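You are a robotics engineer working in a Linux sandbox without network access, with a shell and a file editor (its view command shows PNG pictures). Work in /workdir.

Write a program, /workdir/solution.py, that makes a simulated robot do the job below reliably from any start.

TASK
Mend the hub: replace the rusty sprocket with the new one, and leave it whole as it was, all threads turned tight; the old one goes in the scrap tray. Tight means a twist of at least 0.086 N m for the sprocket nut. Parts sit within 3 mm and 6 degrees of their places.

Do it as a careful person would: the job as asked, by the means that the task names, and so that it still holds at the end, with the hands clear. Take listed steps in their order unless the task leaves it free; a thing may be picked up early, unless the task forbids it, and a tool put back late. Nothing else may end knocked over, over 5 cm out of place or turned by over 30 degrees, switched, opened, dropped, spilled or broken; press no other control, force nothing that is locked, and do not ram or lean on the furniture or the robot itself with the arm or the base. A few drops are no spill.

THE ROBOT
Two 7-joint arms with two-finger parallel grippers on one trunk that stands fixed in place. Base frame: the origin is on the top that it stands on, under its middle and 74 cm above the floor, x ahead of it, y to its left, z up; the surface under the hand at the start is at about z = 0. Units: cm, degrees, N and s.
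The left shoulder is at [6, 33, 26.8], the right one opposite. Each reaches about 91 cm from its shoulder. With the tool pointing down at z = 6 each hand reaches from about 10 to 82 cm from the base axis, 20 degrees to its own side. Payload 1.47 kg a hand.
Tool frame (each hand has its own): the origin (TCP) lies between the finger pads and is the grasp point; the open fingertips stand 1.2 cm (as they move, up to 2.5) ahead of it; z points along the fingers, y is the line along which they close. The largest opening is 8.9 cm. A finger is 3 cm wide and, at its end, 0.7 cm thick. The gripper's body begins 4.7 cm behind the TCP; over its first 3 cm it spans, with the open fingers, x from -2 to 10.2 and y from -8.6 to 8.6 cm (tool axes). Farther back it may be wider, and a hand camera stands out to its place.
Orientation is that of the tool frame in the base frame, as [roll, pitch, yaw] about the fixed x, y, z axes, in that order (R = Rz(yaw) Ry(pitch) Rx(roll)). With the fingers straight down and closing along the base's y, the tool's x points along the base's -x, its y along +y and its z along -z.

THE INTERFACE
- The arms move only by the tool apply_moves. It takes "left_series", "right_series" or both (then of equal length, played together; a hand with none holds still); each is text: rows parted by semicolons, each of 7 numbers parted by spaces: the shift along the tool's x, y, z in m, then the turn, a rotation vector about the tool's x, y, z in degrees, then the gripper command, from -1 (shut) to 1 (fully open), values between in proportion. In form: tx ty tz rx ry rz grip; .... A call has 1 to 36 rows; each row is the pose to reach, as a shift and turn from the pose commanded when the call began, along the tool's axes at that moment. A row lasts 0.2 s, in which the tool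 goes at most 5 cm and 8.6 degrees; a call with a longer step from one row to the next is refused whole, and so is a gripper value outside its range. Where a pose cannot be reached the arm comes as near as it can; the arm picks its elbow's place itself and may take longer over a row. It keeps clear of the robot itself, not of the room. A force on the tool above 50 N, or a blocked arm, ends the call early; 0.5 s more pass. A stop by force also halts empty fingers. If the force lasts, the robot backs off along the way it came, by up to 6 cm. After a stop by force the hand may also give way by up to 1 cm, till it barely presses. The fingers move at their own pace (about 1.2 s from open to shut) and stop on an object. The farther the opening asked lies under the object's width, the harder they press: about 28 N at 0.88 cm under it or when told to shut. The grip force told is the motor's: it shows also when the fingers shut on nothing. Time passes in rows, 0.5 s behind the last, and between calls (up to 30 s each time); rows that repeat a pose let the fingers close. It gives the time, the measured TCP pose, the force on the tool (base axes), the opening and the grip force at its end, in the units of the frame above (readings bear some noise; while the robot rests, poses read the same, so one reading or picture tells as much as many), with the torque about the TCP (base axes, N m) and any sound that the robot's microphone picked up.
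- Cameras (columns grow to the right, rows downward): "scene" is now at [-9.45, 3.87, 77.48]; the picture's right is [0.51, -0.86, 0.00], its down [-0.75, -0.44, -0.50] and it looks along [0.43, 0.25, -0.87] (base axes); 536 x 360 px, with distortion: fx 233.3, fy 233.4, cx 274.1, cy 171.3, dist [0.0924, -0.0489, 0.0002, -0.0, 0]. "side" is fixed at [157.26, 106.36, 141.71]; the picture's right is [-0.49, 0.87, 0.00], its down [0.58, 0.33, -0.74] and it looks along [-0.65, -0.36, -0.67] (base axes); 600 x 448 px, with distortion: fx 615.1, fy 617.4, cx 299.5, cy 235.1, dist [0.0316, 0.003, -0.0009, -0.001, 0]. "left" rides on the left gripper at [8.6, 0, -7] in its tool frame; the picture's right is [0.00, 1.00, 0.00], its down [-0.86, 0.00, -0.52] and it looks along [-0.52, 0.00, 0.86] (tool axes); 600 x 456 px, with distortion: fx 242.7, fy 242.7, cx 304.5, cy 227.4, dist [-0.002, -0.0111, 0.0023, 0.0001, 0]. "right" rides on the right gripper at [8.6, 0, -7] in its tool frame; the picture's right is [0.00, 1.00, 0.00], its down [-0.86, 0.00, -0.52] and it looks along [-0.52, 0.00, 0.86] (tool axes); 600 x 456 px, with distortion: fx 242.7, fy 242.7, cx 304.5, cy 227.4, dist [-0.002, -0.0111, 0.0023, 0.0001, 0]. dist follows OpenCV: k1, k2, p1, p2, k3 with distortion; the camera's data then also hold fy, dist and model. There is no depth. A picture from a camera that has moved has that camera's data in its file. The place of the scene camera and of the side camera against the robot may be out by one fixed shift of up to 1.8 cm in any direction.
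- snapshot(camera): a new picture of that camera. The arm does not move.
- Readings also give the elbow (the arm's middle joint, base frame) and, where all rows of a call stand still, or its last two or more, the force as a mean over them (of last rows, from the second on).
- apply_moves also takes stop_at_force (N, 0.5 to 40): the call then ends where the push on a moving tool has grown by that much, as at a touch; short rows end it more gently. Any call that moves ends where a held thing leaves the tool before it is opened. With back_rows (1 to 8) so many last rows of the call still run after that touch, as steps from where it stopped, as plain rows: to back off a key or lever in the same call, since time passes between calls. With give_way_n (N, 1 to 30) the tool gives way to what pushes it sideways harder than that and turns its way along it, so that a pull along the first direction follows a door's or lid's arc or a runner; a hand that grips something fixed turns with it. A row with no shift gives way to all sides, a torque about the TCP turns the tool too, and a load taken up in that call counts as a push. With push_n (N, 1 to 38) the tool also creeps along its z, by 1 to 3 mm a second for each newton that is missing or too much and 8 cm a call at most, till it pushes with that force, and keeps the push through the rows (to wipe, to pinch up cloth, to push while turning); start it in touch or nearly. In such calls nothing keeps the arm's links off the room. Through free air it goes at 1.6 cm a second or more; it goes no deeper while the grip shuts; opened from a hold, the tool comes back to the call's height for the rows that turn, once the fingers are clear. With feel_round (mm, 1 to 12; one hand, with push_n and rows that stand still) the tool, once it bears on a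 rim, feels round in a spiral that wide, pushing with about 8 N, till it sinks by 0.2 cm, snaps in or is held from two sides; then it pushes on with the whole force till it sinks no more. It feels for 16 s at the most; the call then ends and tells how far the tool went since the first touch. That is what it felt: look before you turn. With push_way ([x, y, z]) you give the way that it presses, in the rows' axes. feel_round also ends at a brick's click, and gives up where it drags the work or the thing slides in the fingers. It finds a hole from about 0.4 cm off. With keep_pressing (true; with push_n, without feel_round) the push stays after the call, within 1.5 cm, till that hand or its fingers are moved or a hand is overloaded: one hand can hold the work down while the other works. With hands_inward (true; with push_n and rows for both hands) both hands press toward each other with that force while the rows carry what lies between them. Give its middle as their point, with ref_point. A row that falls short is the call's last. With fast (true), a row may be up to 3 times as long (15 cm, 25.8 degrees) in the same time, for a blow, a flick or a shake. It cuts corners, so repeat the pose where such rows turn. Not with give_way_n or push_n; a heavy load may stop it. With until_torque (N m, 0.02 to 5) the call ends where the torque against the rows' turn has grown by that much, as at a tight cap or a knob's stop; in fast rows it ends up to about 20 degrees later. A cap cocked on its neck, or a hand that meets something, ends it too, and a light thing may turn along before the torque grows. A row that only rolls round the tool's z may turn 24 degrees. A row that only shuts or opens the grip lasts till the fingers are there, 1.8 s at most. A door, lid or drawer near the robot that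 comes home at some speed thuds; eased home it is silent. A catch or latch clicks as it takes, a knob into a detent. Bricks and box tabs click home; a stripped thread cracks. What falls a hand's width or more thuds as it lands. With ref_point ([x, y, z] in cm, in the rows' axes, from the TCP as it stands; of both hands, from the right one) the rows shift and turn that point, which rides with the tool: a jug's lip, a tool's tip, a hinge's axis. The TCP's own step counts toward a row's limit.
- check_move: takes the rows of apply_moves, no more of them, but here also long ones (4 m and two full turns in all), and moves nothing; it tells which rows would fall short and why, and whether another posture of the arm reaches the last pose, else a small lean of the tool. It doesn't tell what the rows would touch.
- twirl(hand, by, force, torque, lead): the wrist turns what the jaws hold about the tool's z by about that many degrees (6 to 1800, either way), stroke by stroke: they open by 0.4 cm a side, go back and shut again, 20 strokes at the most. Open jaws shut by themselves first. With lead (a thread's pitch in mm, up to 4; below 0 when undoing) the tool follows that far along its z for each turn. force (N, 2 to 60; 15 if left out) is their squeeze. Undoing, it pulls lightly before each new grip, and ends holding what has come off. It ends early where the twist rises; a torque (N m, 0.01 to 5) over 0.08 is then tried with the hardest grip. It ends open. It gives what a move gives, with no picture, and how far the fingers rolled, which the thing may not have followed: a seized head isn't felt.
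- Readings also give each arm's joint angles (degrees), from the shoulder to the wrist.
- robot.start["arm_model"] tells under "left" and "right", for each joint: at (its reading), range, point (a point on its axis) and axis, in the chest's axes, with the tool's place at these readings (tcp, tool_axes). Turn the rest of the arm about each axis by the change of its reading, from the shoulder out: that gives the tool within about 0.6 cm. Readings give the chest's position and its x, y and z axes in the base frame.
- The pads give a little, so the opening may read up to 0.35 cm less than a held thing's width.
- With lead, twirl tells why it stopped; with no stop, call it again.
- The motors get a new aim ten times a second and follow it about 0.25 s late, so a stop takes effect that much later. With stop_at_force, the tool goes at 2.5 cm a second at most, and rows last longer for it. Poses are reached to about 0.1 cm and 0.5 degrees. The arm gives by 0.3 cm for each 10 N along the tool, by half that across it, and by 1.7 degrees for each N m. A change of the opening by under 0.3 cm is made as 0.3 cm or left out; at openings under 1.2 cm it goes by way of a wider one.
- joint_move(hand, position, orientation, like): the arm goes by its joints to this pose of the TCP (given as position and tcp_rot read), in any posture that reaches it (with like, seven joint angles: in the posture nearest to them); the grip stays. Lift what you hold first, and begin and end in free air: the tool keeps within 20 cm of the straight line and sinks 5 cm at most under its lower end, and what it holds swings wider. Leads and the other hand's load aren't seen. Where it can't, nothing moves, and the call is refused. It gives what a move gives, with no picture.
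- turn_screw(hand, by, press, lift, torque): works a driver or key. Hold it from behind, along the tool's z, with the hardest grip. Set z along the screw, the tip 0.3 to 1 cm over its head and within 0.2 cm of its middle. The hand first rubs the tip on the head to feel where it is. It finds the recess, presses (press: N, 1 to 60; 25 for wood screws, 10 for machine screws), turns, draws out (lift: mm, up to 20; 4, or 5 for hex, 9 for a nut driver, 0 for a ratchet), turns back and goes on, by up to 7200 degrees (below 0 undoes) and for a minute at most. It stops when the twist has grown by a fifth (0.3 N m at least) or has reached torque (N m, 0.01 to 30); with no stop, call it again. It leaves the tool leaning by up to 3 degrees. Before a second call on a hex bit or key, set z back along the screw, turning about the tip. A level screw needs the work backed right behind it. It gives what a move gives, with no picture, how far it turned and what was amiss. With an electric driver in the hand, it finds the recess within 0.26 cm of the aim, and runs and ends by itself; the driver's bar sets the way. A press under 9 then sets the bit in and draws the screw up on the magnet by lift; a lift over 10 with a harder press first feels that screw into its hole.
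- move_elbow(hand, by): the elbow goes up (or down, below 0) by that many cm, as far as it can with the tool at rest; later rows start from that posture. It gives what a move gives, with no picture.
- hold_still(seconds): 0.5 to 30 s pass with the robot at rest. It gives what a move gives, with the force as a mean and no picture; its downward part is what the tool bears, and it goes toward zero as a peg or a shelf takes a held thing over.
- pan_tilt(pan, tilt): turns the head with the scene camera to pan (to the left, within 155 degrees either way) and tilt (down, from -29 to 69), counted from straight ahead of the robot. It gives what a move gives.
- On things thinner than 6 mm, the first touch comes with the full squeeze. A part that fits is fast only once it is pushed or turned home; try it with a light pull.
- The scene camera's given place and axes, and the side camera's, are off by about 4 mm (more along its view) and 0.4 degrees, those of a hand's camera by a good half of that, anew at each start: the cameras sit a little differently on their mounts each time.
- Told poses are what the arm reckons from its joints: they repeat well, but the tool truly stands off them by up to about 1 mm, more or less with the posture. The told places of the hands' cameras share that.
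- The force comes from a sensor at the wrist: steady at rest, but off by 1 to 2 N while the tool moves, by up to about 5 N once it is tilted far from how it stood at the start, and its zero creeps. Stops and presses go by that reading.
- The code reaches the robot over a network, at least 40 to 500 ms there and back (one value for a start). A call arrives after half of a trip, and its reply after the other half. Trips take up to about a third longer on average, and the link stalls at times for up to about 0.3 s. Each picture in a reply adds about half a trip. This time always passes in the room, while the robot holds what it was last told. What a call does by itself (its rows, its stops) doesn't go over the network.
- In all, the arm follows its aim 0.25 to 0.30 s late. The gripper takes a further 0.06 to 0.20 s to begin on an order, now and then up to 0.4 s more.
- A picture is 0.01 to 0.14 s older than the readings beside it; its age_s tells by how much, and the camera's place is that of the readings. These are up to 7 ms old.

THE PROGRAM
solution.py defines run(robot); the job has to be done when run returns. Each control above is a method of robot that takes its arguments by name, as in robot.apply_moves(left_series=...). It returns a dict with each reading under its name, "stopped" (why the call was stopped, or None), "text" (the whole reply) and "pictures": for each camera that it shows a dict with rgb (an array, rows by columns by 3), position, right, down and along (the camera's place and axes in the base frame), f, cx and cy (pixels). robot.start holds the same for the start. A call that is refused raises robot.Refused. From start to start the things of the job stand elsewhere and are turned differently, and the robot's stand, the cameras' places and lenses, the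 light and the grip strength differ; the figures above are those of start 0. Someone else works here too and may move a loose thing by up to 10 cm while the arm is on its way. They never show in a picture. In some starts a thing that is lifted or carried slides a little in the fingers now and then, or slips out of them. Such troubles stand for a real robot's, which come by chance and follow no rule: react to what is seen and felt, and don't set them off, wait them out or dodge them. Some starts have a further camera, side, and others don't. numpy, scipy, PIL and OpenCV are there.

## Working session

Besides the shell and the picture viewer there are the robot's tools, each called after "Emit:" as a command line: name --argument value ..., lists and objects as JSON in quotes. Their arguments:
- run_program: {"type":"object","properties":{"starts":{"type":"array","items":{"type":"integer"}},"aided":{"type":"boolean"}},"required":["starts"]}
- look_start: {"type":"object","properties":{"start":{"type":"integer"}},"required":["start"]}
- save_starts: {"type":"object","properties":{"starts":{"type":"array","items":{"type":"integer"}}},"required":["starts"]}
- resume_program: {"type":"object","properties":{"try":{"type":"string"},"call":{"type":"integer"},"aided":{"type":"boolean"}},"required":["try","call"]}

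Start 0 reads:
t: 0.0
left_position: [36.92, 52.39, 31.19]
left_tcp_rot: [-180.0, 0.0, -180.0]
left_contact_force: [-0.1, -0.2, 0.0]
left_moment: [0.03, -0.02, 0.0]
left_finger_gap: 8.88
left_grip_force: 0.1
left_joint angles: [-43.9, -22.6, 9.7, 125.0, 3.8, 77.3, 144.3]
left_elbow: [1.92, 27.91, 55.81]
right_position: [31.89, 2.6, 37.46]
right_tcp_rot: [180.0, 0.0, 180.0]
right_contact_force: [0.0, 0.1, 0.0]
right_moment: [-0.01, 0.0, -0.01]
right_finger_gap: 8.88
right_grip_force: 0.0
right_joint angles: [46.9, -6.8, 6.5, 100.2, 0.8, 86.5, -126.8]
right_elbow: [6.7, -31.3, 56.48]
chest position: [-0.0, 0.01, 26.81]
chest axes: [[1.0, -0.0002, 0.0], [0.0002, 1.0, 0.0], [0.0, 0.0, 1.0]]
head pan, tilt: [30.6, 60.1]
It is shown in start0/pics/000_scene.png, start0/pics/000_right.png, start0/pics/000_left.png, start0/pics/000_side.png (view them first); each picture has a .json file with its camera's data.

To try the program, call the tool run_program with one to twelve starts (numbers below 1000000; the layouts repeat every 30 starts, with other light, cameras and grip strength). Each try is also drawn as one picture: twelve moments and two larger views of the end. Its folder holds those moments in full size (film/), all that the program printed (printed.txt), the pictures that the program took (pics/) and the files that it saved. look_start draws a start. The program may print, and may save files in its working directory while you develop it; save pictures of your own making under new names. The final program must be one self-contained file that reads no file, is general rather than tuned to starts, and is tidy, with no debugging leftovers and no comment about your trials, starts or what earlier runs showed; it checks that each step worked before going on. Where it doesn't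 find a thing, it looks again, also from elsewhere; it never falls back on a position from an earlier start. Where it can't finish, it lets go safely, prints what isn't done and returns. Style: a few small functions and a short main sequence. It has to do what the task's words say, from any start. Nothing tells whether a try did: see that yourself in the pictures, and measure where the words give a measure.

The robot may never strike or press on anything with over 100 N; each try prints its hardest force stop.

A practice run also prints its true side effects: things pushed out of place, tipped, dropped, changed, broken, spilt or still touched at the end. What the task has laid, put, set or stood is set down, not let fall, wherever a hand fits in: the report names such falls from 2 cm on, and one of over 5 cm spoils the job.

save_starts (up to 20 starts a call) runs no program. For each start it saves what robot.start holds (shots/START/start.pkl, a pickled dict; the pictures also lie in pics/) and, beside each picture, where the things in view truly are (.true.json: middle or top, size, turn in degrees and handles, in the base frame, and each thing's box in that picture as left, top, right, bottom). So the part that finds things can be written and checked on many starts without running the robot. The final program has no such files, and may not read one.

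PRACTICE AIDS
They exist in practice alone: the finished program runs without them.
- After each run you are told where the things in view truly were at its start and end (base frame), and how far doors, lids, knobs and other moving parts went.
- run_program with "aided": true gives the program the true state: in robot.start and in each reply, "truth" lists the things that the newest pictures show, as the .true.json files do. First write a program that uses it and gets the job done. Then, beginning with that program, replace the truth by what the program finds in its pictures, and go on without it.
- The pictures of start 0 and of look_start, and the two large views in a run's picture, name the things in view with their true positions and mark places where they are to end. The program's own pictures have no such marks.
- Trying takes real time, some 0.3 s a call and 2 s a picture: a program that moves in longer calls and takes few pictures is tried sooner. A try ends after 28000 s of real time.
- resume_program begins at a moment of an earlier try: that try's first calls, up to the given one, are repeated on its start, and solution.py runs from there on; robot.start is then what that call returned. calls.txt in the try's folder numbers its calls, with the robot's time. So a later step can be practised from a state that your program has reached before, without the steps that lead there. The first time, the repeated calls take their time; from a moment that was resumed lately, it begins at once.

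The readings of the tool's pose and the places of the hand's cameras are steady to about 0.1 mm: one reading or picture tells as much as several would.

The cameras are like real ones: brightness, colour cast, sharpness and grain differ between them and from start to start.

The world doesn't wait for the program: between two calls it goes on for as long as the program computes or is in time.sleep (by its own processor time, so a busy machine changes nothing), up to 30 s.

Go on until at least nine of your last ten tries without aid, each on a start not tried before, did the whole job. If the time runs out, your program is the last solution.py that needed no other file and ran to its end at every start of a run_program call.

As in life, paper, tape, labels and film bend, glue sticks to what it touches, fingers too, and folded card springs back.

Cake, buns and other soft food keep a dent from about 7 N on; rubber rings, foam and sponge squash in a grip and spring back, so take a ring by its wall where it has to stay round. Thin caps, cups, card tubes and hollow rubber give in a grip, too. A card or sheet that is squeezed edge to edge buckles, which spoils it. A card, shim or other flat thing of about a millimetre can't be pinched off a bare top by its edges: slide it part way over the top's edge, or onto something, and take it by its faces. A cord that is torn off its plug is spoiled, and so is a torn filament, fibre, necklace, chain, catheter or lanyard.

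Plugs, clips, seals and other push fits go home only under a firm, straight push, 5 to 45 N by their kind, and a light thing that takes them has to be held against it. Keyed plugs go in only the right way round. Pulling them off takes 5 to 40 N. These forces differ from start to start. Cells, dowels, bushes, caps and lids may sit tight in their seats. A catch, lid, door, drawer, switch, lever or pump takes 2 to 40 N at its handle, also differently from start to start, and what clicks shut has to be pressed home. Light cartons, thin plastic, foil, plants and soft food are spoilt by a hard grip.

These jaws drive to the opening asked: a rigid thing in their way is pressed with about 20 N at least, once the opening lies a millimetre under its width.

```bash
cd /workdir; ls -laR . | head -50; cat start0/pics/*.json; nproc; free -g; python3 -V
```

```text
.:
total 16
drwxr-xr-x  4 agent agent 4096 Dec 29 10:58 .
drwxr-xr-x 22 root  root  4096 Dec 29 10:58 ..
drwxr-xr-x  2 agent agent 4096 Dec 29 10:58 pics
drwxr-xr-x  3 agent agent 4096 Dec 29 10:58 start0

./pics:
total 8
drwxr-xr-x 2 agent agent 4096 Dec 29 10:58 .
drwxr-xr-x 4 agent agent 4096 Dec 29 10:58 ..

./start0:
total 12
drwxr-xr-x 3 agent agent 4096 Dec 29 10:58 .
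drwxr-xr-x 4 agent agent 4096 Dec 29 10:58 ..
drwxr-xr-x 2 agent agent 4096 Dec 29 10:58 pics

./start0/pics:
total 1384
drwxr-xr-x 2 agent agent   4096 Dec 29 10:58 .
drwxr-xr-x 3 agent agent   4096 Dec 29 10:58 ..
-rw-r--r-- 1 agent agent    270 Jan  1  1970 000_left.json
-rw-r--r-- 1 agent agent 371530 Jan  1  1970 000_left.png
-rw-r--r-- 1 agent agent    265 Jan  1  1970 000_right.json
-rw-r--r-- 1 agent agent 432607 Jan  1  1970 000_right.png
-rw-r--r-- 1 agent agent    267 Jan  1  1970 000_scene.json
-rw-r--r-- 1 agent agent 234884 Jan  1  1970 000_scene.png
-rw-r--r-- 1 agent agent    272 Jan  1  1970 000_side.json
-rw-r--r-- 1 agent agent 347999 Jan  1  1970 000_side.png
{"position": [28.37, 52.36, 38.23], "right": [0.0002, 1.0, 0.0016], "down": [0.8556, -0.0011, 0.5176], "along": [0.5176, 0.0012, -0.8556], "f": 242.7, "cx": 304.5, "cy": 227.4, "fy": 242.7, "dist": [-0.002, -0.0111, 0.0023, 0.0001, 0], "model": "radial", "age_s": 0.042}{"position": [23.35, 2.55, 44.43], "right": [0.0, 1.0, 0.002], "down": [0.8561, -0.0011, 0.5168], "along": [0.5168, 0.0016, -0.8561], "f": 242.7, "cx": 304.5, "cy": 227.4, "fy": 242.7, "dist": [-0.002, -0.0111, 0.0023, 0.0001, 0], "model": "radial", "age_s": 0.025}{"position": [-9.45, 3.87, 77.48], "right": [0.5086, -0.861, 0.0], "down": [-0.7464, -0.441, -0.4984], "along": [0.4292, 0.2535, -0.8669], "f": 233.3, "cx": 274.1, "cy": 171.3, "fy": 233.4, "dist": [0.0924, -0.0489, 0.0002, -0.0, 0], "model": "radial", "age_s": 0.03}{"position": [157.26, 106.36, 141.71], "right": [-0.4889, 0.8723, 0.0], "down": [0.5844, 0.3276, -0.7424], "along": [-0.6476, -0.363, -0.67], "f": 615.1, "cx": 299.5, "cy": 235.1, "fy": 617.4, "dist": [0.0316, 0.003, -0.0009, -0.001, 0], "model": "radial", "age_s": 0.055}2
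               total        used        free      shared  buff/cache   available
Mem:               3           0           3           0           0           3
Swap:              0           0           0
Python 3.13.15
```

View /workdir/start0/pics/000_scene.png

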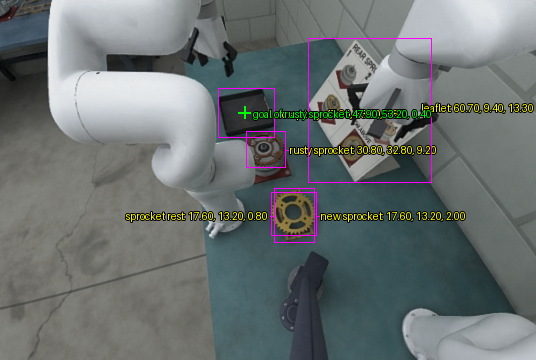

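View /workdir/start0/pics/000_right.png

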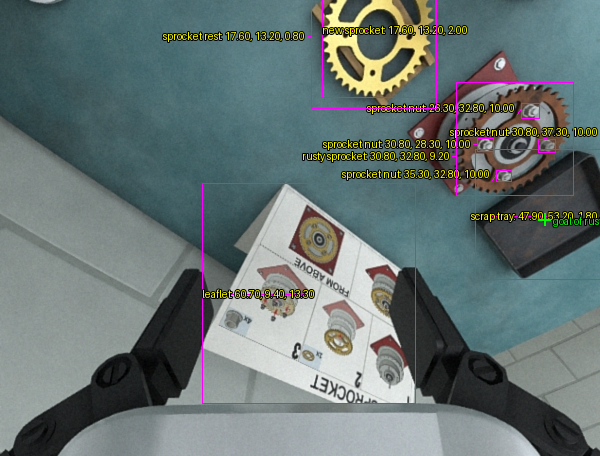

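View /workdir/start0/pics/000_left.png

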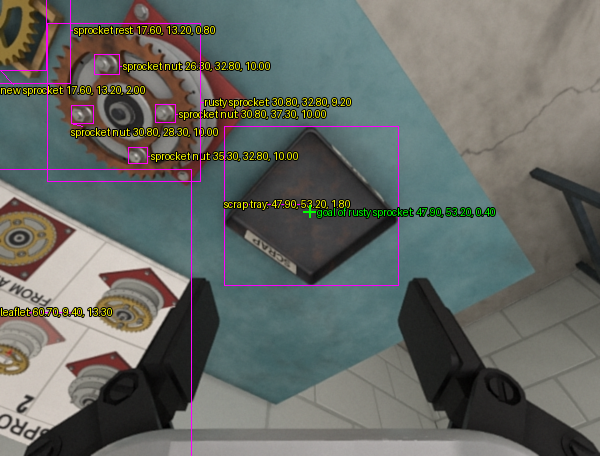

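View /workdir/start0/pics/000_side.png

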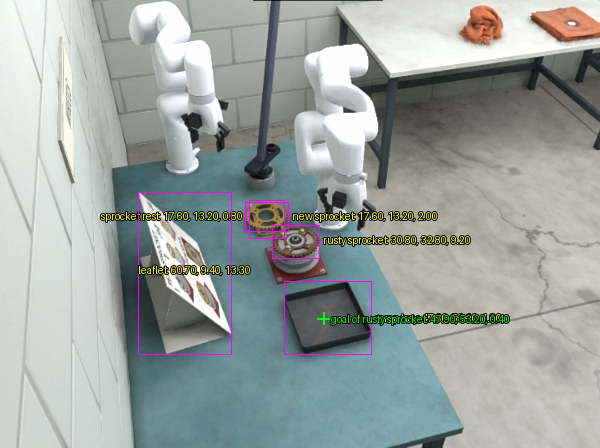

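Emit:
save_starts --starts '[0,1,2,3,4,5,6,7,8,9,10,11,12,13,14,15,16,17,18,19]'

```text
shots/0: start.pkl, pics/000_scene.true.json, pics/000_right.true.json, pics/000_left.true.json, pics/000_side.true.json
shots/1: start.pkl, pics/000_scene.true.json, pics/000_right.true.json, pics/000_left.true.json
shots/2: start.pkl, pics/000_scene.true.json, pics/000_right.true.json, pics/000_left.true.json, pics/000_side.true.json
shots/3: start.pkl, pics/000_scene.true.json, pics/000_right.true.json, pics/000_left.true.json, pics/000_side.true.json
shots/4: start.pkl, pics/000_scene.true.json, pics/000_right.true.json, pics/000_left.true.json
shots/5: start.pkl, pics/000_scene.true.json, pics/000_right.true.json, pics/000_left.true.json
shots/6: start.pkl, pics/000_scene.true.json, pics/000_right.true.json, pics/000_left.true.json, pics/000_side.true.json
shots/7: start.pkl, pics/000_scene.true.json, pics/000_right.true.json, pics/000_left.true.json
shots/8: start.pkl, pics/000_scene.true.json, pics/000_right.true.json, pics/000_left.true.json, pics/000_side.true.json
shots/9: start.pkl, pics/000_scene.true.json, pics/000_right.true.json, pics/000_left.true.json
shots/10: start.pkl, pics/000_scene.true.json, pics/000_right.true.json, pics/000_left.true.json, pics/000_side.true.json
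shots/11: start.pkl, pics/000_scene.true.json, pics/000_right.true.json, pics/000_left.true.json, pics/000_side.true.json
shots/12: start.pkl, pics/000_scene.true.json, pics/000_right.true.json, pics/000_left.true.json
shots/13: start.pkl, pics/000_scene.true.json, pics/000_right.true.json, pics/000_left.true.json
shots/14: start.pkl, pics/000_scene.true.json, pics/000_right.true.json, pics/000_left.true.json
shots/15: start.pkl, pics/000_scene.true.json, pics/000_right.true.json, pics/000_left.true.json, pics/000_side.true.json
shots/16: start.pkl, pics/000_scene.true.json, pics/000_right.true.json, pics/000_left.true.json
shots/17: start.pkl, pics/000_scene.true.json, pics/000_right.true.json, pics/000_left.true.json, pics/000_side.true.json
shots/18: start.pkl, pics/000_scene.true.json, pics/000_right.true.json, pics/000_left.true.json
shots/19: start.pkl, pics/000_scene.true.json, pics/000_right.true.json, pics/000_left.true.json, pics/000_side.true.json
```

Emit:
save_starts --starts '[20,21,22,23,24,25,26,27,28,29]'

```text
shots/20: start.pkl, pics/000_scene.true.json, pics/000_right.true.json, pics/000_left.true.json, pics/000_side.true.json
shots/21: start.pkl, pics/000_scene.true.json, pics/000_right.true.json, pics/000_left.true.json
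shots/22: start.pkl, pics/000_scene.true.json, pics/000_right.true.json, pics/000_left.true.json, pics/000_side.true.json
shots/23: start.pkl, pics/000_scene.true.json, pics/000_right.true.json, pics/000_left.true.json
shots/24: start.pkl, pics/000_scene.true.json, pics/000_right.true.json, pics/000_left.true.json, pics/000_side.true.json
shots/25: start.pkl, pics/000_scene.true.json, pics/000_right.true.json, pics/000_left.true.json, pics/000_side.true.json
shots/26: start.pkl, pics/000_scene.true.json, pics/000_right.true.json, pics/000_left.true.json, pics/000_side.true.json
shots/27: start.pkl, pics/000_scene.true.json, pics/000_right.true.json, pics/000_left.true.json
shots/28: start.pkl, pics/000_scene.true.json, pics/000_right.true.json, pics/000_left.true.json, pics/000_side.true.json
shots/29: start.pkl, pics/000_scene.true.json, pics/000_right.true.json, pics/000_left.true.json
```

```bash
cd /workdir; ls shots/0 shots/0/pics; cat shots/0/pics/000_right.true.json; echo; cat shots/0/pics/000_left.true.json; python3 -c "
import pickle
d=pickle.load(open('shots/0/start.pkl','rb'))
for k,v in d.items():
    if k=='pictures':
        for c,p in v.items(): print(c,{a:(b if a!='rgb' else b.shape) for a,b in p.items()})
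    else: print(k,repr(v))
"
```

```text
shots/0:
pics
start.pkl

shots/0/pics:
000_left.json
000_left.png
000_left.true.json
000_right.json
000_right.png
000_right.true.json
000_scene.json
000_scene.png
000_scene.true.json
000_side.json
000_side.png
000_side.true.json
{"time_s": 0.0, "things": [{"name": "new sprocket", "centre": [17.6, 13.2, 2.0], "size": [15.2, 15.2, 0.7], "yaw": -136.0, "tilt": 0, "foot_top_z": [1.6, 2.3], "box": [322, -34, 435, 97]}, {"name": "sprocket nut", "centre": [30.8, 28.3, 10.0], "size": [1.7, 1.7, 1.0], "yaw": -135.0, "tilt": 0, "foot_top_z": [9.5, 10.5], "box": [477, 138, 493, 151]}, {"name": "sprocket nut", "centre": [35.3, 32.8, 10.0], "size": [1.7, 1.7, 1.0], "yaw": -135.0, "tilt": 0, "foot_top_z": [9.5, 10.5], "box": [496, 170, 511, 181]}, {"name": "sprocket nut", "centre": [30.8, 37.3, 10.0], "size": [1.7, 1.7, 1.0], "yaw": -135.0, "tilt": 0, "foot_top_z": [9.5, 10.5], "box": [538, 139, 555, 152]}, {"name": "sprocket nut", "centre": [26.3, 32.8, 10.0], "size": [1.7, 1.7, 1.0], "yaw": -135.0, "tilt": 0, "foot_top_z": [9.5, 10.5], "box": [521, 103, 539, 118]}, {"name": "rusty sprocket", "centre": [30.8, 32.8, 9.2], "size": [15.2, 15.2, 0.7], "yaw": -135.0, "tilt": 0, "foot_top_z": [8.8, 9.5], "box": [456, 82, 573, 195]}, {"name": "scrap", "top": [47.9, 53.2, 0.4], "size": [20.4, 20.4], "yaw": -134.0}, {"name": "scrap tray", "centre": [47.9, 53.2, 1.8], "size": [21.0, 21.0, 3.5], "yaw": -134.0, "tilt": 0, "foot_top_z": [0.0, 3.5], "box": [475, 149, 618, 279]}, {"name": "sprocket rest", "centre": [17.6, 13.2, 0.8], "size": [17.0, 9.4, 1.6], "yaw": -136.0, "tilt": 0, "foot_top_z": [0.0, 1.6], "box": [311, -34, 436, 108]}, {"name": "leaflet", "centre": [60.7, 9.4, 13.3], "size": [42.0, 19.3, 26.5], "yaw": -129.0, "tilt": 0, "foot_top_z": [0.0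, 26.5], "box": [202, 183, 415, 403]}]}
{"time_s": 0.0, "things": [{"name": "new sprocket", "centre": [17.6, 13.2, 2.0], "size": [15.2, 15.2, 0.7], "yaw": -136.0, "tilt": 0, "foot_top_z": [1.6, 2.3], "box": [-20, -17, 46, 70]}, {"name": "sprocket nut", "centre": [30.8, 28.3, 10.0], "size": [1.7, 1.7, 1.0], "yaw": -135.0, "tilt": 0, "foot_top_z": [9.5, 10.5], "box": [71, 105, 93, 123]}, {"name": "sprocket nut", "centre": [35.3, 32.8, 10.0], "size": [1.7, 1.7, 1.0], "yaw": -135.0, "tilt": 0, "foot_top_z": [9.5, 10.5], "box": [128, 147, 147, 163]}, {"name": "sprocket nut", "centre": [30.8, 37.3, 10.0], "size": [1.7, 1.7, 1.0], "yaw": -135.0, "tilt": 0, "foot_top_z": [9.5, 10.5], "box": [155, 104, 175, 122]}, {"name": "sprocket nut", "centre": [26.3, 32.8, 10.0], "size": [1.7, 1.7, 1.0], "yaw": -135.0, "tilt": 0, "foot_top_z": [9.5, 10.5], "box": [94, 54, 119, 74]}, {"name": "rusty sprocket", "centre": [30.8, 32.8, 9.2], "size": [15.2, 15.2, 0.7], "yaw": -135.0, "tilt": 0, "foot_top_z": [8.8, 9.5], "box": [47, 23, 200, 181]}, {"name": "scrap", "top": [47.9, 53.2, 0.4], "size": [20.4, 20.4], "yaw": -134.0}, {"name": "scrap tray", "centre": [47.9, 53.2, 1.8], "size": [21.0, 21.0, 3.5], "yaw": -134.0, "tilt": 0, "foot_top_z": [0.0, 3.5], "box": [224, 126, 398, 285]}, {"name": "sprocket rest", "centre": [17.6, 13.2, 0.8], "size": [17.0, 9.4, 1.6], "yaw": -136.0, "tilt": 0, "foot_top_z": [0.0, 1.6], "box": [-12, -18, 70, 83]}, {"name": "leaflet", "centre": [60.7, 9.4, 13.3], "size": [42.0, 19.3, 26.5], "yaw": -129.0, "tilt": 0, "foot_top_z": [0.0, 26.5], "box": [-30, 169, 191, 456]}]}stopped None
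text 't: 0.0\nleft_position: [36.92, 52.39, 31.19]\nleft_tcp_rot: [-180.0, 0.0, -180.0]\nleft_contact_force: [-0.1, -0.2, 0.0]\nleft_moment: [0.03, -0.02, 0.0]\nleft_finger_gap: 8.88\nleft_grip_force: 0.1\nleft_joint angles: [-43.9, -22.6, 9.7, 125.0, 3.8, 77.3, 144.3]\nleft_elbow: [1.92, 27.91, 55.81]\nright_position: [31.89, 2.6, 37.46]\nright_tcp_rot: [180.0, 0.0, 180.0]\nright_contact_force: [0.0, 0.1, 0.0]\nright_moment: [-0.01, 0.0, -0.01]\nright_finger_gap: 8.88\nright_grip_force: 0.0\nright_joint angles: [46.9, -6.8, 6.5, 100.2, 0.8, 86.5, -126.8]\nright_elbow: [6.7, -31.3, 56.48]\nchest position: [-0.0, 0.01, 26.81]\nchest axes: [[1.0, -0.0002, 0.0], [0.0002, 1.0, 0.0], [0.0, 0.0, 1.0]]\nhead pan, tilt: [30.6, 60.1]'
t 0.0
left_position [36.92, 52.39, 31.19]
left_tcp_rot [-180.0, 0.0, -180.0]
left_contact_force [-0.1, -0.2, 0.0]
left_moment [0.03, -0.02, 0.0]
left_finger_gap 8.88
left_grip_force 0.1
left_joint angles [-43.9, -22.6, 9.7, 125.0, 3.8, 77.3, 144.3]
left_elbow [1.92, 27.91, 55.81]
right_position [31.89, 2.6, 37.46]
right_tcp_rot [180.0, 0.0, 180.0]
right_contact_force [0.0, 0.1, 0.0]
right_moment [-0.01, 0.0, -0.01]
right_finger_gap 8.88
right_grip_force 0.0
right_joint angles [46.9, -6.8, 6.5, 100.2, 0.8, 86.5, -126.8]
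right_elbow [6.7, -31.3, 56.48]
chest position [-0.0, 0.01, 26.81]
chest axes [[1.0, -0.0002, 0.0], [0.0002, 1.0, 0.0], [0.0, 0.0, 1.0]]
head pan, tilt [30.6, 60.1]
scene {'position': array([-9.45,  3.87, 77.48]), 'right': array([ 0.5086, -0.861 ,  0.    ]), 'down': array([-0.7464, -0.441 , -0.4984]), 'along': array([ 0.4292,  0.2535, -0.8669]), 'f': 233.3, 'cx': 274.1, 'cy': 171.3, 'fy': 233.4, 'dist': array([ 0.0924, -0.0489,  0.0002, -0.    ,  0.    ]), 'model': 'radial', 'age_s': 0.03, 'rgb': (360, 536, 3)}
right {'position': array([23.35,  2.55, 44.43]), 'right': array([0.   , 1.   , 0.002]), 'down': array([ 0.8561, -0.0011,  0.5168]), 'along': array([ 0.5168,  0.0016, -0.8561]), 'f': 242.7, 'cx': 304.5, 'cy': 227.4, 'fy': 242.7, 'dist': array([-0.002 , -0.0111,  0.0023,  0.0001,  0.    ]), 'model': 'radial', 'age_s': 0.025, 'rgb': (456, 600, 3)}
left {'position': array([28.37, 52.36, 38.23]), 'right': array([2.0e-04, 1.0e+00, 1.6e-03]), 'down': array([ 0.8556, -0.0011,  0.5176]), 'along': array([ 0.5176,  0.0012, -0.8556]), 'f': 242.7, 'cx': 304.5, 'cy': 227.4, 'fy': 242.7, 'dist': array([-0.002 , -0.0111,  0.0023,  0.0001,  0.    ]), 'model': 'radial', 'age_s': 0.042, 'rgb': (456, 600, 3)}
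side {'position': array([157.26, 106.36, 141.71]), 'right': array([-0.4889,  0.8723,  0.    ]), 'down': array([ 0.5844,  0.3276, -0.7424]), 'along': array([-0.6476, -0.363 , -0.67  ]), 'f': 615.1, 'cx': 299.5, 'cy': 235.1, 'fy': 617.4, 'dist': array([ 0.0316,  0.003 , -0.0009, -0.001 ,  0.    ]), 'model': 'radial', 'age_s': 0.055, 'rgb': (448, 600, 3)}
arm_model {'left': {'at': [-43.92, -22.61, 9.73, 125.02, 3.82, 77.31, 144.28], 'range': [[-175.0, 175.0], [-116.0, 118.0], [-175.0, 175.0], [-3.0, 181.0], [-175.0, 175.0], [-95.0, 178.0], [-175.0, 175.0]], 'point': [[6.0, 33.0, 0.0], [6.0, 33.0, 0.0], [-2.11, 25.19, 27.05], [1.94, 27.86, 29.04], [30.73, 47.97, 29.07], [30.73, 47.97, 29.07], [36.9, 52.41, 19.37]], 'axis': [[0.0, 0.0, -1.0], [-0.6937, 0.7203, 0.0], [0.2769, 0.2667, -0.9232], [-0.5714, 0.8181, 0.0649], [-0.7916, -0.5703, 0.2194], [-0.5845, 0.8114, -0.0001], [-0.0002, 0.0, 1.0]], 'slides': [False, False, False, False, False, False, False], 'tcp': [36.91, 52.41, 4.39], 'tool_axes': [[-1.0, -0.0008, -0.0002], [-0.0008, 1.0, 0.0], [0.0002, 0.0, -1.0]]}, 'right': {'at': [46.91, -6.79, 6.49, 100.24, 0.79, 86.51, -126.75], 'range': [[-175.0, 175.0], [-116.0, 118.0], [-175.0, 175.0], [-3.0, 181.0], [-175.0, 175.0], [-95.0, 178.0], [-175.0, 175.0]], 'point': [[6.0, -33.0, 0.0], [6.0, -33.0, 0.0], [3.63, -35.53, 29.1], [6.74, -31.34, 29.71], [27.37, -3.49, 35.36], [27.37, -3.49, 35.36], [31.91, 2.61, 25.66]], 'axis': [[0.0, 0.0, 1.0], [-0.7302, 0.6832, 0.0], [-0.0807, -0.0863, 0.993], [-0.8022, 0.5969, -0.0133], [0.5965, 0.8003, -0.0611], [-0.8018, 0.5976, 0.0004], [-0.0004, 0.0001, -1.0]], 'slides': [False, False, False, False, False, False, False], 'tcp': [31.9, 2.61, 10.68], 'tool_axes': [[-1.0, -0.0009, 0.0004], [-0.0009, 1.0, 0.0001], [-0.0004, 0.0001, -1.0]]}}
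```

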